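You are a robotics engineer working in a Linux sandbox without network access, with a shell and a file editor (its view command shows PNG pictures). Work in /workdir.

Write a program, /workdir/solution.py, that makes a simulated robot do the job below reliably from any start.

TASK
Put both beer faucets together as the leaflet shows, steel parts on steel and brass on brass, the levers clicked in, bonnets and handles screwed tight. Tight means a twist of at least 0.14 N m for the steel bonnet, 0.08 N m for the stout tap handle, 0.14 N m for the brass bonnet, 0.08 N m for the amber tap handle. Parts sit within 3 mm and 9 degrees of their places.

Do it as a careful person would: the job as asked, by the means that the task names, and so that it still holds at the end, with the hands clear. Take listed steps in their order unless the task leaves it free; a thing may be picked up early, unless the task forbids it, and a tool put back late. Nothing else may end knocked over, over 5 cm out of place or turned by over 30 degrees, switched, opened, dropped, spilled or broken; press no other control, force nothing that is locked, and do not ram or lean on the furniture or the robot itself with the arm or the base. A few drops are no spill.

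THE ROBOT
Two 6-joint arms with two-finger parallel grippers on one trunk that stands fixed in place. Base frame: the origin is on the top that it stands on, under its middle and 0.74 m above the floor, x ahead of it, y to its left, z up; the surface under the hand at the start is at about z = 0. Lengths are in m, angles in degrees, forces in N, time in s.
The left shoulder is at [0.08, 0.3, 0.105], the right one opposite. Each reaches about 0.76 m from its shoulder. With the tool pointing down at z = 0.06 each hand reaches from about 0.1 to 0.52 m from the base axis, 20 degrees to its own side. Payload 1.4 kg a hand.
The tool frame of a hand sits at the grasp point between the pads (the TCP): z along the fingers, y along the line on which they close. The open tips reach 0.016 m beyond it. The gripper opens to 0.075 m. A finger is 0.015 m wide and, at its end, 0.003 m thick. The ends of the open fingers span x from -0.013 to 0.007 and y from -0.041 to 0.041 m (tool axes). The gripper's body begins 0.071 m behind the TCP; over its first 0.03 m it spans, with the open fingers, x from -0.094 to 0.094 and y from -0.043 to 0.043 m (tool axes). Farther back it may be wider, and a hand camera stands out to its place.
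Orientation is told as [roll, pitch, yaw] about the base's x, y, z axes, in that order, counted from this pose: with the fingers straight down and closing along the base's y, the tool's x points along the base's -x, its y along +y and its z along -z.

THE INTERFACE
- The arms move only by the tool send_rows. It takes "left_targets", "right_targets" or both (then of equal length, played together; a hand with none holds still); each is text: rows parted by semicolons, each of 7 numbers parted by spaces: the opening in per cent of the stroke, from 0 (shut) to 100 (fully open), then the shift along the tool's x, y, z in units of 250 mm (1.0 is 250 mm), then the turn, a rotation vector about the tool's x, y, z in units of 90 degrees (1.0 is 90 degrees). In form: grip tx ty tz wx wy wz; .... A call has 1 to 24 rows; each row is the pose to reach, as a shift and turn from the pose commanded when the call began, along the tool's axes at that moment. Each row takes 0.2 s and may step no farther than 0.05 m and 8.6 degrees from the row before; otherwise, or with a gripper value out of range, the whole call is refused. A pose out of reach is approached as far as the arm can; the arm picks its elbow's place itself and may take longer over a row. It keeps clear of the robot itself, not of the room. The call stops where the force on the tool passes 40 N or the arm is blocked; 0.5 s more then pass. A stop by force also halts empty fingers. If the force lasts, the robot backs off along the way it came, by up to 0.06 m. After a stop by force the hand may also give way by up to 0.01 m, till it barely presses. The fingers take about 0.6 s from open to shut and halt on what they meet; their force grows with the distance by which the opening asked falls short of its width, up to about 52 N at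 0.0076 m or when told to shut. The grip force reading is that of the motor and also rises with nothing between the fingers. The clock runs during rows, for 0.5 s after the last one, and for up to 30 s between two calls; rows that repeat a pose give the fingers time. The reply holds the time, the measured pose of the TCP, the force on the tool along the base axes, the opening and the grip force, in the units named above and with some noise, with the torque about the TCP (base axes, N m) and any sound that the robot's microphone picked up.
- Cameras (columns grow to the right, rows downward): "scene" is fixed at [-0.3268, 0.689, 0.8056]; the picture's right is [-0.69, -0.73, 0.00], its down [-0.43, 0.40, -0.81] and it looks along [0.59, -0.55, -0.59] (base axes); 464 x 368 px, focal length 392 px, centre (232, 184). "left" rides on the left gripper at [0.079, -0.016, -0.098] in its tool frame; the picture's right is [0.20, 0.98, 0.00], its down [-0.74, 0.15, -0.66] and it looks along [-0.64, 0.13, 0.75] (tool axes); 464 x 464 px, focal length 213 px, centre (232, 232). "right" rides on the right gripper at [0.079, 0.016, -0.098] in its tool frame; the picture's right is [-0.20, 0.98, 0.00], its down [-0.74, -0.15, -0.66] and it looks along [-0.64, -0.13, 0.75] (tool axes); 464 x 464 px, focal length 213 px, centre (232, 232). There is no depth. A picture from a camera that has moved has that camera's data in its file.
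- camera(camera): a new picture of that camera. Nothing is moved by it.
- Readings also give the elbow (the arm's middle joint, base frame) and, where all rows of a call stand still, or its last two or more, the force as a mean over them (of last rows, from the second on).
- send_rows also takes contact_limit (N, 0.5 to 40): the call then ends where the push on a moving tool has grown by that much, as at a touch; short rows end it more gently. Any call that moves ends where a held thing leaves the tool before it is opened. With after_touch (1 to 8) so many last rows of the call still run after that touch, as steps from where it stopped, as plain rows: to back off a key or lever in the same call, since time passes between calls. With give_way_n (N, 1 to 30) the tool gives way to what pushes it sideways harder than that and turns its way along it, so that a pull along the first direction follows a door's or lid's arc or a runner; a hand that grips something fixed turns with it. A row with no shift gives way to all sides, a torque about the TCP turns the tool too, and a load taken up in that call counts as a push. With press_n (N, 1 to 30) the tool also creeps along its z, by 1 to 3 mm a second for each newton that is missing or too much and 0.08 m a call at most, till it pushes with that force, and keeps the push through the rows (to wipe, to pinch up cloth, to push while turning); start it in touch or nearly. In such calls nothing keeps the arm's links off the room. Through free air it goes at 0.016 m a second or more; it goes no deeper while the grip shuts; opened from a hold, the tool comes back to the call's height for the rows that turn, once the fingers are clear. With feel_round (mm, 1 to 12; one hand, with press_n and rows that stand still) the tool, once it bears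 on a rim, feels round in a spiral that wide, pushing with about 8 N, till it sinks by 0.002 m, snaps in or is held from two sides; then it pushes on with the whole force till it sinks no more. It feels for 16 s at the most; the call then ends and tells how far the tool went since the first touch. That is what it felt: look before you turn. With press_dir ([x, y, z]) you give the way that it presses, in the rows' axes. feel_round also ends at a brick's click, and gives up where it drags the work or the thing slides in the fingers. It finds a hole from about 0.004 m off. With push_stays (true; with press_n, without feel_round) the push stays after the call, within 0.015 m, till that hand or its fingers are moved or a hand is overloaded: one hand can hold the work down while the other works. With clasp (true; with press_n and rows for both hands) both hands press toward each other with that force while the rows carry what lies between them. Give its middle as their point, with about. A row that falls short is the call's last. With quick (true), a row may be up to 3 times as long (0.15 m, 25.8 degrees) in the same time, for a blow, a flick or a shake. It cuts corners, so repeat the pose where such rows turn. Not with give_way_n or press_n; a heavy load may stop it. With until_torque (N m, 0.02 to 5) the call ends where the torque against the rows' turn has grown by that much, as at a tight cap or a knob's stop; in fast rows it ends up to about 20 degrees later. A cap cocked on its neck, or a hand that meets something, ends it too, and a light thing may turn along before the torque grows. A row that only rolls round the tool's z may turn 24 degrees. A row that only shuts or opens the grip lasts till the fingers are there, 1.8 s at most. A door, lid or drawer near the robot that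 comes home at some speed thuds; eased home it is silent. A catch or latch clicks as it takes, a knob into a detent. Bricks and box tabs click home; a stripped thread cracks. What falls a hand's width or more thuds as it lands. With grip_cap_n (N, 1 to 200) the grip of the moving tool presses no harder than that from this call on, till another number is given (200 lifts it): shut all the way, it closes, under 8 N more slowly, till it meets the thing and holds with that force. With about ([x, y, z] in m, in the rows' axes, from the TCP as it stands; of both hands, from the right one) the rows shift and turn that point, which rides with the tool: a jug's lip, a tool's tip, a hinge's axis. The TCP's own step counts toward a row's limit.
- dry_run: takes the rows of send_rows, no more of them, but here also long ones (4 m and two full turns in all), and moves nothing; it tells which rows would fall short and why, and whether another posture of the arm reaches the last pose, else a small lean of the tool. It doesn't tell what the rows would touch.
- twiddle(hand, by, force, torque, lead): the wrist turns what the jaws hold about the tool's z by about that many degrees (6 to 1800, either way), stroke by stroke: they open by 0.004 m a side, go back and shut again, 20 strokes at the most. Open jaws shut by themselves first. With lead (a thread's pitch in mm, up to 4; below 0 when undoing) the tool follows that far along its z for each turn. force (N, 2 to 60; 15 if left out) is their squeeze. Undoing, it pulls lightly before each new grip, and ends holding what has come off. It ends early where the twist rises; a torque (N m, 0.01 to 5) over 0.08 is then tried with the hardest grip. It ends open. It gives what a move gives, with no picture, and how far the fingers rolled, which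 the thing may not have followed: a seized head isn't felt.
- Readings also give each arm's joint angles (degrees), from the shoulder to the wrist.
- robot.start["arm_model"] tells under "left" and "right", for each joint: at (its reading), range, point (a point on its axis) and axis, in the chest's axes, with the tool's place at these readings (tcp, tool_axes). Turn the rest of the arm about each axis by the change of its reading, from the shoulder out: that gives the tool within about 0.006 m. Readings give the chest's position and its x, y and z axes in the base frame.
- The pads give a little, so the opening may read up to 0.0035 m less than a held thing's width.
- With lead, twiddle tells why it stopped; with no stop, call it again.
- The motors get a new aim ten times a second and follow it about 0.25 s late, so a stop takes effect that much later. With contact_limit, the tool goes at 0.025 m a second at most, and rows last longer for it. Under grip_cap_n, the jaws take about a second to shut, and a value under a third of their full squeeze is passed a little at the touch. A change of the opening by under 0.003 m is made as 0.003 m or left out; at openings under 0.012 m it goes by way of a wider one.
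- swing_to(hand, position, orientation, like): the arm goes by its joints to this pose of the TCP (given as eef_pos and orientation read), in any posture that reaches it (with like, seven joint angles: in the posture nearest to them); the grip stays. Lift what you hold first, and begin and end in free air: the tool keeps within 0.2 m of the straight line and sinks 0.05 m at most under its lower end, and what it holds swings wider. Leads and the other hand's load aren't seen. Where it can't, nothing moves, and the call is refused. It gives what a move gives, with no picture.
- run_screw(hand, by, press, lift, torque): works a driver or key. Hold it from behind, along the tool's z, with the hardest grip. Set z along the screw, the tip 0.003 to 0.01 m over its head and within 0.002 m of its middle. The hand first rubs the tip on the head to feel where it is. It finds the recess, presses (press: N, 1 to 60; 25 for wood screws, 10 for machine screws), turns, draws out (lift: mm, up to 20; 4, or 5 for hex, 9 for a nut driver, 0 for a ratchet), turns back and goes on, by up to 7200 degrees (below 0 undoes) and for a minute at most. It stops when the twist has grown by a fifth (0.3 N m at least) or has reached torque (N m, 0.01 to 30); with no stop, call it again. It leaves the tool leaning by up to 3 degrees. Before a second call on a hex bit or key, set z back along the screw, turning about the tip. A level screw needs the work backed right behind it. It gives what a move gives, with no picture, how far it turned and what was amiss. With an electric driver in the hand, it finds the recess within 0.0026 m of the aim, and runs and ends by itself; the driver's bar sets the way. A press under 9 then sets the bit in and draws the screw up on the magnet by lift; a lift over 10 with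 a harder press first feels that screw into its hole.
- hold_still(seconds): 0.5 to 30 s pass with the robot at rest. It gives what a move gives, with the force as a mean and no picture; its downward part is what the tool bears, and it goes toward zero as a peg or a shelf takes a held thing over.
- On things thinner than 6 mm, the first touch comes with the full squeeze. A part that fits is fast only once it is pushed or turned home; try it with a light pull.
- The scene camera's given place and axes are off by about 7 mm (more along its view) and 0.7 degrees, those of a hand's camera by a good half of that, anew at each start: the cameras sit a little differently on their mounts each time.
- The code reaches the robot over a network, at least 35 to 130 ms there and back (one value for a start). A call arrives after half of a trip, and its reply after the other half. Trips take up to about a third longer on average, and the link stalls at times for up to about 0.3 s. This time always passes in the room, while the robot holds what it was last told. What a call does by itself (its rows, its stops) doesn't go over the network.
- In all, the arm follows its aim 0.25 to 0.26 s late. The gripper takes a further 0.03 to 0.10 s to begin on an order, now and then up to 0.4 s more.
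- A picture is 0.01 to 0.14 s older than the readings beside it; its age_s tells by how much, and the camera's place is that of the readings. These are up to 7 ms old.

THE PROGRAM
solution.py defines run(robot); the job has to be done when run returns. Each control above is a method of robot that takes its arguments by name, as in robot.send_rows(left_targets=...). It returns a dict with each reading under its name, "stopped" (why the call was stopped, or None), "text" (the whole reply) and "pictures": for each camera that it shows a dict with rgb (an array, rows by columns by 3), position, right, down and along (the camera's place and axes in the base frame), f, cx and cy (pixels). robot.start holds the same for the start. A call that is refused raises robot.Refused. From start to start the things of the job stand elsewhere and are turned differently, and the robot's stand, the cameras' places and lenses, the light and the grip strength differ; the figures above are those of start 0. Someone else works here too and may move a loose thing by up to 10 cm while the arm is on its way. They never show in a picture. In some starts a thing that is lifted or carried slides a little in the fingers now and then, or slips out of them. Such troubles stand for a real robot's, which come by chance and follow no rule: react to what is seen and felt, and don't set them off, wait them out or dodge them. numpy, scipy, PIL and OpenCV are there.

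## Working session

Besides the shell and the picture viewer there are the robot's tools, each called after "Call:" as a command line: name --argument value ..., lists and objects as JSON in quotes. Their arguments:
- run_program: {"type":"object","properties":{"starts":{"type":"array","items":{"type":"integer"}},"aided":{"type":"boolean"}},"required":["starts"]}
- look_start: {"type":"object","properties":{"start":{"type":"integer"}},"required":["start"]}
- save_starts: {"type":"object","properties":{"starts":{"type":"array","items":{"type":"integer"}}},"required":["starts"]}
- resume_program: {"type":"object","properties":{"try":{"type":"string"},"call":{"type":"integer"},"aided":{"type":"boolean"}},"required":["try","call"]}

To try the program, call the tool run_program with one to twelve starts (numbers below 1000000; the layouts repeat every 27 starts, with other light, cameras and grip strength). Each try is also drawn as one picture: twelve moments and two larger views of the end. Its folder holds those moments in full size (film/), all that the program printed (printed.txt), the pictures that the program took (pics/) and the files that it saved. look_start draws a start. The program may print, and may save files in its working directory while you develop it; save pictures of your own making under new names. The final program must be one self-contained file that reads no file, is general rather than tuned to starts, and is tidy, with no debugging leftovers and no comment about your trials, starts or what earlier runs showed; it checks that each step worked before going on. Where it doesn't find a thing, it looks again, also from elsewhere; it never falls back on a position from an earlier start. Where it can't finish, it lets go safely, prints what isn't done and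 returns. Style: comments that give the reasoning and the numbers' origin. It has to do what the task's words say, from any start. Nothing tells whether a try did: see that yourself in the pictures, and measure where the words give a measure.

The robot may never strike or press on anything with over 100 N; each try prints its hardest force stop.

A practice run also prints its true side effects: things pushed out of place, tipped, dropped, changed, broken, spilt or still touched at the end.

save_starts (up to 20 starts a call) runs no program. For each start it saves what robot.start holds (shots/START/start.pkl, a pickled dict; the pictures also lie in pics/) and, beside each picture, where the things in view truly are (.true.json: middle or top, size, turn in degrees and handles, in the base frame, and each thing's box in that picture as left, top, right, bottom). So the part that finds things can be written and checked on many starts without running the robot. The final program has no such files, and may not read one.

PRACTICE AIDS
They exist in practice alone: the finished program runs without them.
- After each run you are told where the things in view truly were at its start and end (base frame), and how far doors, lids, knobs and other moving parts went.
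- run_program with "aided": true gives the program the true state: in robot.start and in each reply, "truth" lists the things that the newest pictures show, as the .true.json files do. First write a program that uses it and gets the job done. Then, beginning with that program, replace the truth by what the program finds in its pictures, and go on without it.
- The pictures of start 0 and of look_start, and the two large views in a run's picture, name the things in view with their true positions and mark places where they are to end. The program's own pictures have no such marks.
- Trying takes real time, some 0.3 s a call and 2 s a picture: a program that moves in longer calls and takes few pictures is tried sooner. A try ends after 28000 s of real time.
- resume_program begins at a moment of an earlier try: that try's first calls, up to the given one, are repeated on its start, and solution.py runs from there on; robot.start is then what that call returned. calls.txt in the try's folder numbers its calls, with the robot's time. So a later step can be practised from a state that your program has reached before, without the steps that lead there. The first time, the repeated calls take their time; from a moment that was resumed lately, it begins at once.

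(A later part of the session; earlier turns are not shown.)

View /workdir/tmp/m.png

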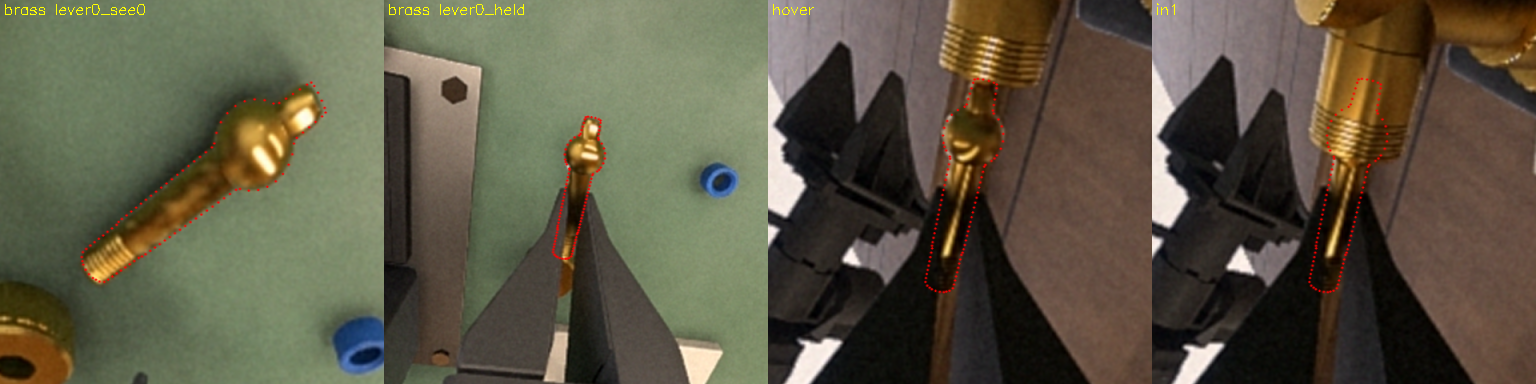

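```bash
cd /workdir && ls && wc -l src/* dev/* && cat dev/mk.sh
```

```text
ck
dev
pics
runs
shots
solution.py
src
start0
tmp
   151 src/a_kin.py
   163 src/b_edges.py
   191 src/c_models.py
    72 src/c_shapes.py
   301 src/d_arm.py
   158 src/e_calib.py
     6 dev/an1.py
    83 dev/base0.py
    29 dev/dry.py
    37 dev/dry2.py
    41 dev/errfit.py
    22 dev/g1.py
    46 dev/gfit.py
    42 dev/h.py
    42 dev/kba.py
    58 dev/kba2.py
    38 dev/kin.py
     9 dev/kp.py
     4 dev/lib.py
     2 dev/mk.sh
    21 dev/mont.py
    15 dev/ortho.py
    19 dev/plot.py
    21 dev/reach.py
   130 dev/sba.py
    75 dev/sfit.py
    51 dev/sfit2.py
    70 dev/sfm.py
    23 dev/shp.py
    55 dev/shp2.py
     4 dev/t1.py
    29 dev/t2.py
    15 dev/t3.py
    38 dev/t_cal.py
    45 dev/x0.py
    72 dev/x1.py
  2178 total
#!/bin/bash
cd /workdir; cat src/*.py dev/h.py "$@" > solution.py
```

```bash
cd /workdir && cat src/a_kin.py src/b_edges.py
```

```text
import copy
import re

import cv2
import numpy as np
from scipy.optimize import least_squares
from scipy.spatial.transform import Rotation

MM, DEG = 1e-3, np.pi / 180
UP = np.array([0.0, 0.0, 1.0])


# ======================================================================================
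# Geometry
# ======================================================================================

def unit(v):
    return v / np.linalg.norm(v, axis=-1, keepdims=True)


def turn(axis, angle):
    """Rotation matrices about the x (0), y (1) or z (2) axis; angle may be an array."""
    cos, sin = np.cos(angle), np.sin(angle)
    i, j = (axis + 1) % 3, (axis + 2) % 3
    m = np.zeros(np.shape(angle) + (3, 3))
    m[..., axis, axis] = 1
    m[..., i, i] = m[..., j, j] = cos
    m[..., j, i], m[..., i, j] = sin, -sin
    return m


def from_rotvec(v):
    return Rotation.from_rotvec(v).as_matrix()


def to_rotvec(m):
    return Rotation.from_matrix(m).as_rotvec()


def heading(angle):
    """Level unit vectors at these angles from the base's x."""
    return np.stack([np.cos(angle), np.sin(angle), np.zeros(np.shape(angle))], -1)


def azimuth(v):
    return np.arctan2(v[..., 1], v[..., 0])


def wrap(angle):
    return (angle + np.pi) % (2 * np.pi) - np.pi


def level_distance(a, b):
    return np.linalg.norm((np.asarray(a) - b)[..., :2], axis=-1)


FINGERS_DOWN = np.diag([-1.0, 1.0, -1.0])


def tool_axes(facing, lean, bank=0.0):
    """Tool axes with the fingers leaning from straight down toward the azimuth `facing`.

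    The hand camera trails behind; the jaws close along a level line unless banked.
    """
    return turn(2, facing) @ turn(0, bank) @ turn(1, -np.asarray(lean)) @ FINGERS_DOWN


# ======================================================================================
# Arm kinematics. Lengths and ranges are those of robot.start["arm_model"]; `side` is +1
# for the left arm and -1 for its mirror image, the right one.
# ======================================================================================

UPPER_ARM, FOREARM, ELBOW_BEND, WRIST = 0.264, 0.2522, 13.76 * DEG, 0.074
TCP_FROM_WRIST = np.array([0.044, 0.0, 0.1662])
JOINT_MIN = np.array([-148, -88, 2, -88, 2, -118]) * DEG
JOINT_MAX = np.array([173, 118, 175, 88, 178, 118]) * DEG


def arm_foot(side):
    return np.array([0.06, 0.3 * side, 0.105])


def chain(side, q):
    """Joint places (shoulder, elbow, wrist pitch, wrist yaw), TCP and tool axes for q."""
    yaw = turn(2, -side * q[..., 0])
    shoulder = arm_foot(side) + 0.02 * yaw[..., 0]
    elbow = shoulder + UPPER_ARM * (yaw @ turn(1, q[..., 1]))[..., 2]
    pitch = elbow + FOREARM * (yaw @ turn(1, q[..., 1] + q[..., 2] - ELBOW_BEND))[..., 2]
    link = yaw @ turn(1, q[..., 1] + q[..., 2] + q[..., 3])
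    wrist = pitch + WRIST * link[..., 2]
    axes = link @ turn(0, -side * (q[..., 4] - np.pi / 2)) @ turn(2, -side * q[..., 5])
    return (shoulder, elbow, pitch, wrist), wrist + axes @ TCP_FROM_WRIST, axes


def forward(side, q):
    return chain(side, np.asarray(q))[1:]


def inverse(side, tcp, axes):
    """Joint angles for tool poses (elbow up); NaN where the arm is too short."""
    wrist = tcp - axes @ TCP_FROM_WRIST - arm_foot(side)
    yaw = azimuth(wrist)
    local = turn(2, -yaw) @ axes
    sway = np.arcsin(np.clip(-local[..., 1, 2], -1, 1))
    pitch = np.arctan2(local[..., 0, 2], local[..., 2, 2]) % (2 * np.pi)
    rest = turn(0, -sway) @ turn(1, -pitch) @ local
    roll = np.arctan2(rest[..., 1, 0], rest[..., 0, 0])
    out = np.hypot(wrist[..., 0], wrist[..., 1]) - 0.02 - WRIST * np.sin(pitch)
    up = wrist[..., 2] - WRIST * np.cos(pitch)
    cos = (out**2 + up**2 - UPPER_ARM**2 - FOREARM**2) / (2 * UPPER_ARM * FOREARM)
    bend = np.arccos(np.where(abs(cos) <= 1, cos, np.nan))
    shoulder = np.arctan2(out, up) - np.arctan2(FOREARM * np.sin(bend),
                                                UPPER_ARM + FOREARM * np.cos(bend))
    elbow = bend + ELBOW_BEND
    return np.stack([-side * yaw, shoulder, elbow, pitch - shoulder - elbow,
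                     np.pi / 2 - side * sway, -side * roll], -1)


def joint_room(q):
    """How far the nearest joint is from its end; negative where q can't be reached."""
    return np.nan_to_num(np.minimum(q - JOINT_MIN, JOINT_MAX - q).min(-1), nan=-1.0)


# The links give under their own weight beyond the motors' encoders. Link masses (kg) are
# rough; the give per N m of each joint is scaled to them by camera measurement.
LINK_MASS = (1.4, 1.0, 0.45, 0.9)
JOINT_GIVE = np.array([0.0, 0.045, 0.11, 0.48, 1.0, 0.0]) * DEG


def sag(side, q):
    """Angles by which gravity turns the links beyond their motors."""
    joints, _, axes = chain(side, q)
    yaw = turn(2, -side * q[..., 0])
    sway_axis = -side * (yaw @ turn(1, q[..., 1] + q[..., 2] + q[..., 3]))[..., 0]
    masses = [(a + b) / 2 for a, b in zip(joints, joints[1:])] + [joints[3] + 0.06 * axes[..., 2]]
    torque = np.zeros(q.shape)
    for j, axis in enumerate([yaw[..., 1]] * 3 + [sway_axis]):
        moment = sum(kg * (at - joints[j]) for kg, at in zip(LINK_MASS[j:], masses[j:]))
        torque[..., j + 1] = 9.81 * (moment[..., 0] * axis[..., 1] - moment[..., 1] * axis[..., 0])
    return JOINT_GIVE * torque


def camera_mount(side, error=np.zeros(6)):
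    """A hand camera's place and axes (right, down, along) in the tool frame.

    `error` is its shift and turn from the nominal mount that the interface states.
    """
    along = unit(np.array([-0.643, 0.1332 * side, 0.7541]))
    right = unit(np.array([along[1], -along[0], 0.0]))
    axes = np.stack([right, np.cross(along, right), along], 1)
    return np.array([0.0786, -0.0163 * side, -0.098]) + error[:3], from_rotvec(error[3:]) @ axes


# ======================================================================================
# Pictures and edge fitting
# ======================================================================================

class View:
    """A picture, with the place and axes (right, down, along) of its camera."""

    def __init__(self, picture):
        self.rgb = np.asarray(picture["rgb"], np.float32)
        self.f = picture["f"]
        # cx and cy count from the picture's corner, array indices from a pixel's middle.
        self.centre = np.array([picture["cx"], picture["cy"]]) - 0.5
        self.place = np.array(picture["position"], float)
        told = np.stack([picture["right"], picture["down"], picture["along"]], 1)
        self.axes = Rotation.from_matrix(told).as_matrix()
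        self.blocked = np.zeros(self.rgb.shape[:2], np.uint8)

    def pixels(self, points, pose=None):
        place, axes = pose or (self.place, self.axes)
        local = (points - place) @ axes
        return self.centre + self.f * local[..., :2] / np.maximum(local[..., 2:], 1e-4)

    def rays(self, pixels):
        flat = (np.asarray(pixels, float) - self.centre) / self.f
        return unit(np.concatenate([flat, np.ones(flat.shape[:-1] + (1,))], -1) @ self.axes.T)

    def on_level(self, pixels, z):
        rays = self.rays(pixels)
        return self.place + rays * (z - self.place[2]) / np.minimum(rays[..., 2:], -1e-3)

    def shows(self, pixels, border=3):
        """Whether these pixels lie in the picture and off the camera's own gripper."""
        size = np.array(self.rgb.shape[1::-1])
        inside = ((pixels >= border) & (pixels <= size - 1 - border)).all(-1)
        index = np.clip(np.nan_to_num(pixels), 0, size - 1).round().astype(int)
        return inside & (self.blocked[index[..., 1], index[..., 0]] == 0)


def sample(image, pixels):
    """Interpolated values of an image at an array of pixels."""
    flat = np.clip(pixels.reshape(-1, 2), -9, 9999).astype(np.float32)
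    width = 4096  # cv2.remap takes only maps with sides under 32767
    grid = np.resize(flat, (len(flat) // width + 1, min(width, len(flat)), 2))
    values = cv2.remap(image, grid, None, cv2.INTER_LINEAR, borderMode=cv2.BORDER_REPLICATE)
    return values.reshape((-1,) + image.shape[2:])[:len(flat)].reshape(
        pixels.shape[:-1] + image.shape[2:])


GLARE = 0.34  # px by which blur shifts an edge to its darker side, as the pictures' gamma has it


def find_edges(image, pixels, normals, reach, polarity):
    """Offset (px) and height of the best colour step along each normal within `reach`.

    Polarity +1 asks for a step to brighter along the normal, -1 to darker, 0 for either.
    """
    steps = np.arange(-reach - 1.25, reach + 1.3, 0.5)
    tangents = normals[:, ::-1] * [1, -1]
    line = pixels[:, None] + steps[:, None] * normals[:, None]
    profile = sum(sample(image, line + k * tangents[:, None]) for k in (-1, 0, 1)) / 3
    rise = profile[:, 3:] - profile[:, :-3]
    offsets = (steps[3:] + steps[:-3]) / 2
    height = np.linalg.norm(rise, axis=-1)
    height *= polarity[:, None] * rise.sum(-1) >= 0
    peak = (height[:, 1:-1] >= height[:, :-2]) & (height[:, 1:-1] >= height[:, 2:])
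    # A step of 60 levels is a sure edge: beyond that only nearness counts.
    merit = peak * np.tanh(height[:, 1:-1] / 60) * np.exp(-(offsets[1:-1] / reach)**2)
    best = merit.argmax(1)
    rows = np.arange(len(pixels))
    low, top, high = (height[rows, best + k] for k in range(3))
    between = np.clip(0.5 * (low - high) / np.minimum(low - 2 * top + high, -1e-6), -0.5, 0.5)
    glare = GLARE * rise[rows, best + 1].sum(-1) / np.maximum(np.sqrt(3) * top, 1e-6)
    return offsets[best + 1] + 0.5 * between + glare, top * peak[rows, best]


class Edges:
    """Points on a model's edges, with the edges' directions and the way out of the body."""

    def __init__(self, points, tangents, outward, polarity=0):
        self.points = np.asarray(points, float)
        self.tangents = np.broadcast_to(tangents, self.points.shape)
        self.outward = np.broadcast_to(outward, self.points.shape)
        self.polarity = np.broadcast_to(polarity, len(self.points))

    def __getitem__(self, keep):
        return Edges(self.points[keep], self.tangents[keep], self.outward[keep],
                     self.polarity[keep])

    @staticmethod
    def join(parts):
        return Edges(*(np.concatenate([getattr(part, name) for part in parts])
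                       for name in ("points", "tangents", "outward", "polarity")))

    @staticmethod
    def line(a, b, outward, polarity=0, spacing=4 * MM):
        a, b = np.asarray(a, float), np.asarray(b, float)
        count = max(1, round(np.linalg.norm(b - a) / spacing))
        share = (np.arange(count)[:, None] + 0.5) / count
        return Edges(a + share * (b - a), unit(b - a), outward, polarity)

    def moved(self, place, axes):
        return Edges(self.points @ axes.T + place, self.tangents @ axes.T,
                     self.outward @ axes.T, self.polarity)

    def in_picture(self, view, pose=None):
        """Pixels of the points, and the edges' outward normals in the picture."""
        pixels = view.pixels(self.points, pose)
        along = unit(view.pixels(self.points + 1e-4 * self.tangents, pose) - pixels + 1e-12)
        normals = along[:, ::-1] * [1, -1]
        out = view.pixels(self.points + 1e-4 * self.outward, pose) - pixels
        return pixels, normals * np.where((normals * out).sum(1) < 0, -1, 1)[:, None]


class Fit:
    """Result of fit_edges: parameters, what the pictures tell of them, and how well it fits."""

    def __init__(self, x, information, share, count):
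        self.x, self.information, self.share, self.count = x, information, share, count


EDGE_NOISE = 0.6  # px; twice the scatter of single points, as neighbours err alike
EDGE_FLOOR = 14.0  # colour levels; steps below that drown in the cameras' grain


def fit_edges(model, spread, reaches, start=None):
    """Fits parameters so that a model's edges lie on those in one or more pictures.

    model(x) gives a list of (view, camera pose or None, Edges, function of x that gives the
    pixels of those same edge points). Parameters have zero mean and the given spread.
    """
    spread = np.asarray(spread, float)
    x = np.zeros(len(spread)) if start is None else np.array(start, float)
    information, share, count = np.zeros((len(x), len(x))), 0.0, 0
    for reach in reaches:
        slopes, gaps, heights = [], [], []
        for view, pose, edges, pixels_at in model(x):
            pixels, normals = edges.in_picture(view, pose)
            seen = view.shows(pixels)
            if seen.sum() < 3:
                continue
            pixels, normals = pixels[seen], normals[seen]
            gap, height = find_edges(view.rgb, pixels, normals, reach, edges.polarity[seen])
            height *= view.shows(pixels + gap[:, None] * normals)
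            slopes.append(np.stack([((pixels_at(x + 1e-6 * e)[seen] - pixels) * normals).sum(1)
                                    for e in np.eye(len(x))], 1) / 1e-6)
            gaps.append(gap)
            heights.append(height)
        if not gaps:
            break
        slope, gap, height = np.concatenate(slopes), np.concatenate(gaps), np.concatenate(heights)
        trust = np.clip(height / EDGE_FLOOR - 0.5, 0, 1) / EDGE_NOISE**2
        step = np.zeros(len(x))
        for scale in np.geomspace(reach, max(0.7, reach / 5), 5):
            weight = trust / (1 + ((gap - slope @ step) / scale)**2)**2
            information = slope.T @ (slope * weight[:, None])
            step = np.linalg.solve(information + np.diag(spread**-2),
                                   slope.T @ (weight * gap) - x * spread**-2)
        x = x + step
        good = (abs(gap - slope @ step) < 0.8) & (height > EDGE_FLOOR)
        share, count = good.mean(), good.sum()
    return Fit(x, information, share, count)
```

```bash
cd /workdir && cat src/c_models.py src/c_shapes.py
```

```text
def corners(low, high):
    return np.array([[x, y, z] for x in (low[0], high[0]) for y in (low[1], high[1])
                     for z in (low[2], high[2])])


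def ray_hits_box(eye, points, low, high):
    """Whether the box lies between the eye and each point."""
    way = points - eye
    way = np.where(abs(way) < 1e-9, 1e-9, way)
    a, b = (np.asarray(low) - eye) / way, (np.asarray(high) - eye) / way
    enter, leave = np.minimum(a, b).max(-1), np.maximum(a, b).min(-1)
    return (enter < leave) & (enter < 1) & (leave > 0)


# ======================================================================================
# The gripper as its own camera sees it. Finger points are (x, distance out from the pad,
# z) in the tool frame, triangulated from pictures at several openings.
# ======================================================================================

FINGER_BACK = [((5.67, 3.25, 12.08), (5.64, 6.89, -8.13), (0, 1, 0), 8),
               ((5.82, 8.43, -14.56), (5.91, 22.1, -47.37), (0, 1, 0), 14),
               ((5.57, 0.6, 14.7), (5.57, 1.8, 14.7), (0, 0, 1), 1)]
FINGER_PAD = [((-9.0, -0.2, 10.57), (-34.54, 1.15, -17.33), (-1, -1, 0), 12),
              ((3.5, 0.15, 15.05), (-6.5, 0.06, 14.44), (0, -1, 1), 3)]
FINGER_PIECES = [
    np.array([(x, y, z) for x, z, thick in [(6, 15, 3), (-7, 15, 3), (6, -11, 7.5), (-29, -11, 7.5)]
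              for y in (-0.3, thick)]) * MM,
    np.array([(x, y, z) for x, z, thick in [(6, -11, 7.5), (-29, -11, 7.5), (7, -54, 26),
                                            (8, -70, 26), (-60, -33, 10), (-94, -50, 14),
                                            (-94, -70, 26)] for y in (0.5, thick)]) * MM]
GRIPPER_BODY = corners((-0.094, -0.052, -0.16), (0.004, 0.052, -0.066))


def on_finger(points, finger, opening):
    return np.asarray(points) * [1, finger, 1] + [0, finger * opening / 2, 0]


def finger_edges(opening):
    """The outlines of open fingers, dark against whatever lies behind them."""
    parts = []
    for finger in (-1, 1):
        for a, b, outward, count in FINGER_BACK + FINGER_PAD:
            a, b = on_finger(np.array([a, b]) * MM, finger, opening)
            parts.append(Edges.line(a, b, np.array(outward) * [1, finger, 1], 1,
                                    np.linalg.norm(b - a) / count))
    return Edges.join(parts)


def gripper_mask(view, mount, opening, margin=3):
    mask = np.zeros(view.rgb.shape[:2], np.uint8)
    pieces = [on_finger(piece, finger, opening) for piece in FINGER_PIECES for finger in (-1, 1)]
    for piece in pieces + [GRIPPER_BODY]:
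        outline = cv2.convexHull((16 * view.pixels(piece, mount)).astype(np.int32))
        cv2.fillConvexPoly(mask, outline, 1, shift=4)
    return cv2.dilate(mask, cv2.getStructuringElement(cv2.MORPH_ELLIPSE, (2 * margin + 1,) * 2))


# ======================================================================================
# The faucet stand, in its own frame: origin under the middle of its plate, x from the
# spouts to the back, y toward the steel faucet. Measured from calibrated pictures.
# ======================================================================================

PLATE = np.array([(-97.2, -134.5, 0.0), (97.2, 134.5, 4.0)]) * MM
PLATE_NEAR_EDGE = 3.2 * MM  # its sides mirror the mat, so a near edge shows at this height
TRAY, TRAY_ROUND = np.array([(-87.8, -105.1, 4.2), (8.3, 105.1, 14.5)]) * MM, 2.3 * MM
TOWER, TOWER_ROUND = np.array([(12.9, -109.5, 4.2), (81.7, 109.5, 122.1)]) * MM, 4.9 * MM
LABEL_MIDDLE, LABEL_HALF = np.array([47.3, 60.0, 122.8]) * MM, np.array([10.0, 32.0]) * MM
NECK_RIM = np.array([-42.5, 60.0, 130.9]) * MM
FAUCET_BOXES = np.array([[(-84, -14, 78), (15, 14, 110)], [(-88, -9, 45), (-68, 9, 90)],
                         [(-4, -19, 74), (15, 19, 114)]]) * MM


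def box_outline(eye, box, rounding, skip):
    """The outline of a dark box with rounded edges. `skip` names edges by their way out."""
    low, high = box[0] + rounding, box[1] - rounding
    parts = []
    for along in np.eye(3)[high - low > 0.03]:
        for signs in ((-1, -1), (-1, 1), (1, -1), (1, 1)):
            out = np.insert(signs, along.argmax(), 0)
            corner = np.where(out > 0, high, low)
            to_eye = (eye - corner) * (1 - along)
            across = unit(np.cross(along, to_eye))
            normal = np.sign(across @ out) * across + rounding * to_eye / (to_eye @ to_eye)
            if (normal * out + along).min() > 0.05 and not skip(out):
                start = corner + rounding * normal
                parts.append(Edges.line(start + 6 * MM * along,
                                        start + (high - low - 6 * MM) * along, normal, 1, 7 * MM))
    return parts


def stand_edges(eye):
    """The edges of the stand that show clearly from a point in its frame."""
    # Where tray and tower meet, dark lies on dark and the edge is unsure.
    parts = box_outline(eye, TRAY, TRAY_ROUND, lambda out: out[0] > 0)
    parts += box_outline(eye, TOWER, TOWER_ROUND, lambda out: out[2] < 0)
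    for across, along in (np.eye(3)[:2], np.eye(3)[1::-1]):
        for out in (-across, across):
            middle = out * PLATE[1]
            middle[2] = PLATE_NEAR_EDGE if (eye - middle) @ out > 0 else PLATE[1, 2]
            reach = along * (PLATE[1] - 8 * MM)
            parts.append(Edges.line(middle - reach, middle + reach, out, 0, 7 * MM))
            for side in (-1, 1) if eye[2] > 0.15 else ():
                middle = LABEL_MIDDLE * [1, side, 1] + out * (LABEL_HALF @ across[:2])
                reach = along * (LABEL_HALF @ along[:2] - 2 * MM)
                parts.append(Edges.line(middle - reach, middle + reach, out, -1))
    edges = Edges.join(parts)
    hidden = ray_hits_box(eye, edges.points, TOWER[0] + 4 * MM, TOWER[1] - 4 * MM)
    neck = np.array([(-57, -15, 100), (-27, 15, 133)]) * MM
    for side in (-1, 1):
        for low, high in [*FAUCET_BOXES, neck] + np.array([0, side * NECK_RIM[1], 0]):
            hidden |= ray_hits_box(eye, edges.points, low, high)
    return edges[~hidden]


# ======================================================================================
# Obstacles
# ======================================================================================

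class Solid:
    """A box (3 half sizes) or a cylinder about its z (radius, half length), maybe padded."""

    def __init__(self, middle, half, axes=np.eye(3), pad=0.0):
        self.middle, self.half = np.asarray(middle, float), np.asarray(half, float)
        self.axes, self.pad = axes, pad

    @staticmethod
    def box(low, high):
        return Solid((np.asarray(low) + high) / 2, (np.asarray(high) - low) / 2)

    @staticmethod
    def rod(a, b, radius):
        a, b = np.asarray(a, float), np.asarray(b, float)
        return Solid((a + b) / 2, (radius, np.linalg.norm(b - a) / 2), axes_about(b - a))

    def moved(self, place, axes):
        return Solid(axes @ self.middle + place, self.half, axes @ self.axes, self.pad)

    def distance(self, points):
        local = abs((points - self.middle) @ self.axes)
        if len(self.half) == 2:
            local = np.stack([np.hypot(local[..., 0], local[..., 1]), local[..., 2]], -1)
        beyond = local - self.half
        return (np.sqrt((np.maximum(beyond, 0)**2).sum(-1)) + np.minimum(beyond.max(-1), 0)
                - self.pad)


def axes_about(direction):
    """Some right-handed axes whose z is the given direction."""
    z = unit(np.asarray(direction, float))
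    x = unit(np.cross(UP if abs(z[2]) < 0.9 else [0.0, 1.0, 0.0], z))
    return np.stack([x, np.cross(z, x), z], 1)


def stand_solids():
    solids = [Solid.box(*PLATE), Solid.box(*TRAY), Solid.box(*TOWER)]
    for side in (-1, 1):
        solids += [Solid.box(*box) for box in FAUCET_BOXES + [0, side * NECK_RIM[1], 0]]
        rim = NECK_RIM * [1, side, 1]
        solids.append(Solid.rod(rim - 0.03 * UP, rim, 12 * MM))
    return solids


# The robot's own fixed parts: the mast between the arms, and each arm's foot and plate.
MAST = [Solid.rod((0, 0, 0), (0, 0, 0.065), 0.06), Solid.rod((0.01, 0, 0.05), (-0.2, 0, 0.65), 0.04)]
FEET = [Solid.rod(arm_foot(side) * [1, 1, 0], arm_foot(side) + 0.03 * UP, 0.065)
        for side in (-1, 1)]


def hand_balls(side, opening):
    """Balls (x, y, z, radius in the tool frame) that cover the gripper and its camera."""
    finger = [(x, 1.5, 13.3, 1.7) for x in (4.3, 0.8, -2.7, -6)]
    finger += [(x, 2, 8, 2.2) for x in (3.8, -4, -10.5)] + [(x, 2.5, 1, 3) for x in (3, -6, -16)]
    finger += [(x, 3.5, -9, 4) for x in (2, -11, -24)] + [(x, 6, -22, 6.5) for x in (0, -18, -38)]
    finger += [(x, 9, -37, 10) for x in (-3, -28, -55)]
    finger += [(x, 13, -57, 14) for x in (-6, -32, -58, -82)]
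    finger = np.array(finger) * MM
    balls = [np.c_[on_finger(finger[:, :3], sign, opening), finger[:, 3]] for sign in (-1, 1)]
    body = [(x, y, -84, 20) for x in (-10, -44, -78) for y in (-34, 0, 34)]
    body += [(-44, 0, z, 36) for z in (-115, -145)]
    body += [(87, -18 * side, -107, 24), (55, -12 * side, -128, 15), (20, -6 * side, -146, 15)]
    return np.concatenate(balls + [np.array(body) * MM])


def link_balls(side, q):
    """Places and radii of balls that cover the arm's links up to the wrist."""
    (shoulder, elbow, pitch, wrist), _, _ = chain(side, q)
    places = [shoulder + share * (elbow - shoulder) for share in (0.3, 0.5, 0.7, 1.0)]
    places += [elbow + share * (pitch - elbow) for share in (0.25, 0.5, 0.75, 1.0)] + [wrist]
    return np.stack(places, -2), np.array([45, 45, 45, 60, 70, 55, 45, 48, 52]) * MM


# ======================================================================================
# The parts are all turned on a lathe. A shape is its profile: (height, radius) corners in
# mm from the end that goes down, measured from close pictures.
# ======================================================================================

class Shape:
    def __init__(self, profile, creases=()):
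        self.profile = np.array(profile, float) * MM
        self.creases = np.array(creases, float).reshape(-1, 2) * MM  # circles on the top face
        self.length, self.radius = self.profile.max(0)

    def radius_at(self, height):
        return np.interp(height, *self.profile.T)

    def covers(self, points, margin=0.0):
        """Whether points in the shape's frame lie inside it."""
        return ((np.hypot(points[..., 0], points[..., 1]) < self.radius_at(points[..., 2]) + margin)
                & (points[..., 2] > -margin) & (points[..., 2] < self.length + margin))

    def edges(self, eye, spacing):
        """The outline, and the creases in view, seen from a point in the shape's frame."""
        off_axis, toward = np.hypot(eye[0], eye[1]) + 1e-9, azimuth(eye)
        heights, radii = self.profile.T
        slopes = np.diff(radii) / np.diff(heights)
        # Each band between two corners faces the eye within this angle to either side.
        facing = np.arccos(np.clip((radii[1:] + slopes * (eye[2] - heights[1:])) / off_axis, -1, 1))
        facing = np.r_[np.pi * (eye[2] < 0), facing, np.pi * (eye[2] > self.length)]
        parts = []

        def arc(height, radius, low, high):
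            count = round((high - low) * radius / spacing)
            angles = low + (high - low) * (np.arange(count) + 0.5) / max(count, 1)
            out = heading(toward + np.r_[angles, -angles])
            parts.append(Edges(radius * out + height * UP, np.cross(UP, out), out))

        for k, (height, radius) in enumerate(self.profile):
            if k in (0, len(slopes)) or slopes[k] < slopes[k - 1]:
                arc(height, radius, *sorted(facing[k:k + 2]))
            if k < len(slopes) and 0 < facing[k + 1] < np.pi:
                for out in heading(toward + np.array([-1, 1]) * facing[k + 1]):
                    a, b = radii[k:k + 2, None] * out + heights[k:k + 2, None] * UP
                    if np.linalg.norm(b - a) > spacing / 2:
                        parts.append(Edges.line(a, b, out, 0, spacing))
        edges = Edges.join(parts)
        # Where the profile narrows again, the part hides some of its own outline.
        way = unit(eye - edges.points)[:, None] * np.arange(2, 30, 2)[:, None] * MM
        parts = [edges[~self.covers(edges.points[:, None] + way, -0.2 * MM).any(1)]]
        for height, radius in self.creases if eye[2] > self.length else ():
            arc(height, radius, 0, np.pi)
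        return Edges.join(parts)


def ring(height, radius, chamfer, creases):
    return Shape([(0, radius - chamfer), (chamfer, radius), (height - chamfer, radius),
                  (height, radius - chamfer)], creases)


def ball(middle, radius, first, last):
    return [(middle - radius * np.cos(angle), radius * np.sin(angle))
            for angle in np.linspace(first, last, 8) * DEG]


SEAT = ring(9.0, 8.3, 0.8, [(7.3, 4.4)])
CUP = ring(11.0, 8.3, 0.8, [(9.5, 5.1)])
COLLAR = ring(14.0, 8.5, 0.8, [(13.0, 5.1)])
BONNET = ring(17.0, 15.5, 1.2, [(17.0, 5.2)])
LEVER = Shape([(0, 2.85), (6.8, 3.4), *ball(13.8, 7.75, 38, 132), (20.1, 4.6), (47.5, 4.6),
               (48, 4.35), (60.2, 4.35), (60.8, 3.7)])
HANDLE = Shape([(0, 7.8), (15, 7.8), (15.5, 8.75), (55, 11.65), (75, 13.05), (88, 13.85),
                (94, 13.95), (98, 12.9), (101.5, 10.3), (104, 5.5)])
```

```bash
cd /workdir && cat src/d_arm.py
```

```text
# ======================================================================================
# One arm: its calibrated model, its moves and its camera
# ======================================================================================

STROKE = 0.075
ROW_SHIFT, ROW_TURN = 0.04, 8 * DEG  # a little under the interface's limits for one row

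# What self-calibration estimates for each arm, and how large each error may be: the
# camera's mount (shift, turn), the joints' zeros, the foot (shift, tilt), the links' give.
MOUNT, ZEROS, FOOT_SHIFT, FOOT_TILT, GIVE = (slice(0, 6), slice(6, 12), slice(12, 15),
                                             slice(15, 17), slice(17, 23))
ERROR_SPREAD = np.r_[[4 * MM] * 3, [0.4 * DEG] * 3, [2 * DEG] * 6, [2.5 * MM] * 3,
                     [1 * DEG] * 2, [0.1] * 6]
# Half the play in each gear: a link trails its motor by this much. What then remains
# unexplained in a single pose is JOINT_NOISE.
PLAY = np.array([0.125, 0.03, 0.02, 0.02, 0.045, 0.025]) * DEG
JOINT_NOISE = np.array([0.07, 0.025, 0.03, 0.035, 0.035, 0.025]) * DEG
# Friction holds a motor this far short of its aim.
FRICTION = np.array([0.25, 0.42, 0.42, 0.36, 0.38, 0.25]) * DEG
# A swing that dies away leaves each joint in the middle of its friction band.
DITHER = np.array([1.2, -1.0, 0.85, -0.7, 0.6, -0.5, 0.4, -0.3, 0.2, 0.0]) * DEG


class Trouble(Exception):
    """A step went wrong; the caller may try again another way."""


def true_pose(side, motors, errors, trail=0.0):
    """Where the tool truly is at these motor angles."""
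    q = motors + errors[ZEROS] + sag(side, motors) * (1 + errors[GIVE]) + trail
    tcp, axes = forward(side, q)
    tilt, foot = from_rotvec(np.r_[errors[FOOT_TILT], 0]), arm_foot(side) * [1, 1, 0]
    return (tcp - foot) @ tilt.T + foot + errors[FOOT_SHIFT], tilt @ axes


def true_camera(side, motors, errors, trail=0.0):
    tcp, axes = true_pose(side, motors, errors, trail)
    place, turned = camera_mount(side, errors[MOUNT])
    return tcp + axes @ place, axes @ turned


class Arm:
    def __init__(self, robot, side):
        self.robot, self.side = robot, side
        self.name = "left" if side > 0 else "right"
        self.errors = np.zeros(len(ERROR_SPREAD))
        self.trail = np.zeros(6)
        self.motors = None
        self.read(robot.start)
        self.aim = self.motors.copy()
        self.opening = STROKE
        self.refused = np.zeros((0, 6))  # postures in which the robot would meet itself
        self.load = np.zeros((0, 4))  # balls that cover a held thing, in the tool frame

    def read(self, reply):
        told = Rotation.from_euler("xyz", reply[self.name + "_orientation"], degrees=True)
        motors = inverse(self.side, np.array(reply[self.name + "_eef_pos"], float),
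                         told.as_matrix() @ FINGERS_DOWN)
        if not np.isfinite(motors).all():
            motors = np.delete(reply[self.name + "_joint angles"], 2) * DEG
        if self.motors is not None:
            self.trail = np.clip(self.trail - (motors - self.motors), -PLAY, PLAY)
        self.motors, self.reply = motors, reply
        self.width = reply[self.name + "_grip_width"]
        self.force = np.array(reply[self.name + "_wrist_force"], float)

    def pose(self):
        return true_pose(self.side, self.motors, self.errors, self.trail)

    def motors_for(self, tcp, axes):
        """Motor angles that truly bring the tool to these poses; NaN where out of reach."""
        tilt = from_rotvec(np.r_[self.errors[FOOT_TILT], 0])
        foot = arm_foot(self.side) * [1, 1, 0]
        q = inverse(self.side, (tcp - foot - self.errors[FOOT_SHIFT]) @ tilt + foot, tilt.T @ axes)
        q = q - self.errors[ZEROS]
        return q - sag(self.side, q - sag(self.side, q)) * (1 + self.errors[GIVE])

    def rows(self, aims):
        origin, origin_axes = forward(self.side, self.aim)
        tcps, axes = forward(self.side, aims)
        turns = to_rotvec(origin_axes.T @ axes)
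        for k in range(1, len(turns)):
            if np.linalg.norm(turns[k] - turns[k - 1]) > np.pi:  # go on past half a turn
                turns[k] -= 2 * np.pi * unit(turns[k])
        rows = np.c_[np.full(len(aims), 100 * np.clip(self.opening / STROKE, 0, 1)),
                     (tcps - origin) @ origin_axes / 0.25, turns / (np.pi / 2)]
        return {self.name + "_targets": "; ".join(" ".join(f"{value:.6f}" for value in row)
                                                  for row in rows)}

    def balks_at(self, path):
        """The first posture on this path that the robot would refuse to take, or None."""
        knots = np.r_[[self.aim], path]
        lengths = np.r_[0, np.cumsum(abs(np.diff(knots, axis=0)).max(1) + 1e-6)]
        count = int(np.clip(lengths[-1] / (6 * DEG), 1, 24 - len(path)))
        stops = np.union1d(np.linspace(0, lengths[-1], count + 1), lengths)[1:]
        aims = np.stack([np.interp(stops, lengths, joint) for joint in knots.T], 1)
        try:
            row = re.search(r"fall short: row (\d+)", self.robot.dry_run(**self.rows(aims))["text"])
        except self.robot.Refused:
            return None  # too long to be tried at once; the move itself will tell
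        return aims[int(row.group(1)) - 1] if row else None

    def play(self, aims, opening=None, **options):
        """Sends motor aims as rows, one each. Gives the reason for a stop, or None."""
        aims = np.atleast_2d(aims)
        if opening is not None:
            self.opening = opening
        for first in range(0, len(aims), 24):
            batch = aims[first:first + 24]
            try:
                reply = self.robot.send_rows(**self.rows(batch), **options)
            except self.robot.Refused as refusal:
                raise Trouble(f"a move was refused ({refusal})") from refusal
            for aim in batch:
                # Follow each motor through its friction to know on which side the play lies.
                motors = np.clip(self.motors, aim - FRICTION, aim + FRICTION)
                self.trail = np.clip(self.trail - (motors - self.motors), -PLAY, PLAY)
                self.motors = motors
            self.read(reply)
            fell_short = next((key for key in reply if "out of reach" in key), None)
            if reply["stopped"] or fell_short:
                self.aim = self.motors.copy()
                return reply["stopped"] or fell_short
            self.aim = batch[-1].copy()
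        return None

    def follow(self, path, opening=None, pace=1.0, rest=1, **options):
        """Moves through these motor angles, in rows no longer than `pace` times the limit."""
        aims, last = [], self.aim
        for goal in np.atleast_2d(path):
            tcps, axes = forward(self.side, np.linspace(last, goal, 21))
            turns = np.linalg.norm(to_rotvec(axes[:-1].transpose(0, 2, 1) @ axes[1:]), axis=1)
            shifts = np.linalg.norm(np.diff(tcps, axis=0), axis=1)
            count = int(np.ceil(20 * max(shifts.max() / ROW_SHIFT, turns.max() / ROW_TURN) / pace))
            aims += list(np.linspace(last, goal, max(count, 1) + 1)[1:])
            last = goal
        return self.play(aims + [last] * rest, opening, **options)

    def look(self):
        """A new picture of the hand camera, posed by the calibrated model."""
        return self.posed(self.robot.camera(camera=self.name)["pictures"][self.name])

    def posed(self, picture):
        view = View(picture)
        view.side, view.motors, view.trail = self.side, self.motors.copy(), self.trail.copy()
        view.opening = self.width
        return self.repose(view)

    def repose(self, view):
        view.place, view.axes = true_camera(self.side, view.motors, self.errors, view.trail)
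        view.blocked = gripper_mask(view, camera_mount(self.side, self.errors[MOUNT]), view.opening)
        return view


# ======================================================================================
# The room: what stands where, and paths that keep clear of it
# ======================================================================================

class Room:
    def __init__(self, arms):
        self.arms = arms
        self.solids = {"robot": MAST + FEET}
        self.random = np.random.default_rng(0)

    def distance(self, points, ignore=(), beyond=0.05):
        """Distance of points from the nearest solid; exact only up to `beyond`."""
        flat = points.reshape(-1, 3)
        nearest = np.full(len(flat), beyond + 0.1)
        for name, solids in self.solids.items():
            for solid in solids if name not in ignore else ():
                extent = (abs(solid.axes) @ solid.half[[0, -2, -1]]) + solid.pad + beyond
                near = np.flatnonzero(abs(flat[:, 0] - solid.middle[0]) < extent[0])
                near = near[(abs(flat[near, 1:] - solid.middle[1:]) < extent[1:]).all(1)]
                nearest[near] = np.minimum(nearest[near], solid.distance(flat[near]))
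        return nearest.reshape(points.shape[:-1])

    def balls(self, arm, motors, opening=None, load=None):
        hand = hand_balls(arm.side, max(arm.opening, arm.width) if opening is None else opening)
        hand = np.concatenate([hand, arm.load if load is None else load])
        tcp, axes = true_pose(arm.side, motors, arm.errors)
        links, radii = link_balls(arm.side, motors)
        places = tcp[..., None, :] + hand[:, :3] @ axes.swapaxes(-1, -2)
        return np.concatenate([links, places], -2), np.r_[radii, hand[:, 3]]

    def clearance(self, arm, motors, opening=None, load=None, ignore=(), alone=False):
        """The least gap between the arm, with what it holds, and all else, for each posture."""
        motors = np.atleast_2d(motors)
        gaps = np.full(len(motors), -1.0)
        usable = joint_room(motors) > 0.7 * DEG
        if not usable.any():
            return gaps
        places, radii = self.balls(arm, motors[usable], opening, load)
        # The upper arm's balls (the first four) stand on the foot, and are obstacles themselves.
        gap = np.minimum(self.distance(places[:, 4:], ignore, 0.09), places[:, 4:, 2]) - radii[4:]
        own = np.linalg.norm(places[:, 7:, None] - places[:, None, :4], axis=-1)
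        gap = np.minimum(gap.min(1), (own - radii[7:, None] - radii[:4]).min((1, 2)))
        for posture in arm.refused:
            gap = np.minimum(gap, 0.25 * (np.linalg.norm(motors[usable] - posture, axis=1) - 5 * DEG))
        other = self.arms[-arm.side]
        theirs, their_radii = self.balls(other, other.motors)
        if alone:
            theirs, their_radii = theirs[:1], their_radii[:1]
        squares = ((places**2).sum(-1)[..., None] + (theirs**2).sum(-1) - 2 * places @ theirs.T)
        apart = (np.sqrt(np.maximum(squares, 0)) - their_radii).min(-1) - radii
        # The robot keeps its arms apart by itself, and would cut a move short to do so.
        gaps[usable] = np.minimum(gap, apart.min(1) - 0.015)
        return gaps

    def route(self, arm, goal, margin=0.015):
        """Way points in motor angles from the arm's place to the goal (RRT-Connect)."""
        ends = np.array([arm.aim, goal])
        # An end that lies close to something may be left no closer than it is.
        end_gaps = np.minimum(self.clearance(arm, ends), margin) - 1.5 * MM

        def free(a, b):
            steps = np.linspace(a, b, int(abs(b - a).max() / (1.5 * DEG)) + 2)
            away = abs(steps[:, None] - ends).max(-1)
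            needed = np.minimum(end_gaps + 0.05 * np.maximum(away - 2 * DEG, 0), margin).min(1)
            return all((self.clearance(arm, steps[k::4]) >= needed[k::4]).all()
                       for k in (2, 0, 1, 3) if k < len(steps))

        if free(*ends):
            return [goal]
        trees = [([end], [None]) for end in ends]
        low = np.maximum(np.minimum(ends.min(0), [-20 * DEG] * 6) - 25 * DEG, JOINT_MIN)
        high = np.minimum(ends.max(0) + 25 * DEG, JOINT_MAX)
        low[2:5] = np.maximum(ends.min(0)[2:5] - 45 * DEG, JOINT_MIN[2:5])
        for attempt in range(1500):
            target = self.random.uniform(low, high)
            reached = []
            for nodes, parents in trees if attempt % 2 else trees[::-1]:
                nearest = int(np.linalg.norm(np.array(nodes) - target, axis=1).argmin())
                if not reached:
                    way = target - nodes[nearest]
                    stride = self.random.uniform(5, 30) * DEG
                    target = nodes[nearest] + way * min(1, stride / abs(way).max())
                if not free(nodes[nearest], target):
                    break
                nodes.append(target)
                parents.append(nearest)
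                reached.append(target)
            if len(reached) == 2:
                break
        else:
            raise Trouble("no free way for the arm")
        halves = []
        for nodes, parents in trees:
            at, half = len(nodes) - 1, []
            while at is not None:
                half.append(nodes[at])
                at = parents[at]
            halves.append(half)
        path, short = halves[0][::-1] + halves[1][1:], []
        while len(path) > 1:
            skip = next(k for k in range(len(path) - 1, 0, -1) if k == 1 or free(path[0], path[k]))
            path = path[skip:]
            short.append(path[0])
        return short

    def travel(self, arm, goal, opening=None, pace=1.0):
        """Moves to the goal. The robot keeps more room to itself than the balls do, so ask it."""
        if opening is not None:
            arm.opening = opening
        arm.refused = arm.refused[:0]
        try:
            for _ in range(8):
                path = self.route(arm, goal)
                refused = arm.balks_at(path)
                if refused is None:
                    break
                if abs(refused - goal).max() < 4 * DEG:
                    raise Trouble("the arm would meet the robot there")
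                arm.refused = np.r_[arm.refused, [refused]]
            else:
                raise Trouble("no way past the robot itself")
        finally:
            arm.refused = arm.refused[:0]
        stop = arm.follow(path, pace=pace)
        if stop:
            raise Trouble(f"the {arm.name} arm was stopped on its way: {stop}")

    def viewpoints(self, arm, target, distances, slants, count=4000, margin=0.02, spot=(232, 110)):
        """Free postures from which the hand camera has the target near a pixel clear of the jaws.

        Gives motor angles, camera places and the rays' slants from straight down.
        """
        facing = self.random.uniform(-np.pi, np.pi, count)
        slant = self.random.uniform(*slants, count)
        rays = heading(facing) * np.sin(slant)[:, None] - UP * np.cos(slant)[:, None]
        eyes = target - rays * self.random.uniform(*distances, (count, 1))
        place, turned = camera_mount(arm.side, arm.errors[MOUNT])
        in_tool = axes_about(turned @ [(spot[0] - 232) / 213, (spot[1] - 232) / 213, 1])
        spin = self.random.uniform(-np.pi, np.pi, count)
        axes = turn(2, facing) @ turn(1, np.pi - slant) @ turn(2, spin) @ in_tool.T
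        motors = arm.motors_for(eyes - axes @ place, axes)
        keep = np.flatnonzero((joint_room(motors) > 4 * DEG) & (abs(motors[:, 4] - np.pi / 2) < 1.15))
        keep = keep[:300]
        keep = keep[self.clearance(arm, motors[keep]) > margin]
        return motors[keep], eyes[keep], slant[keep]
```

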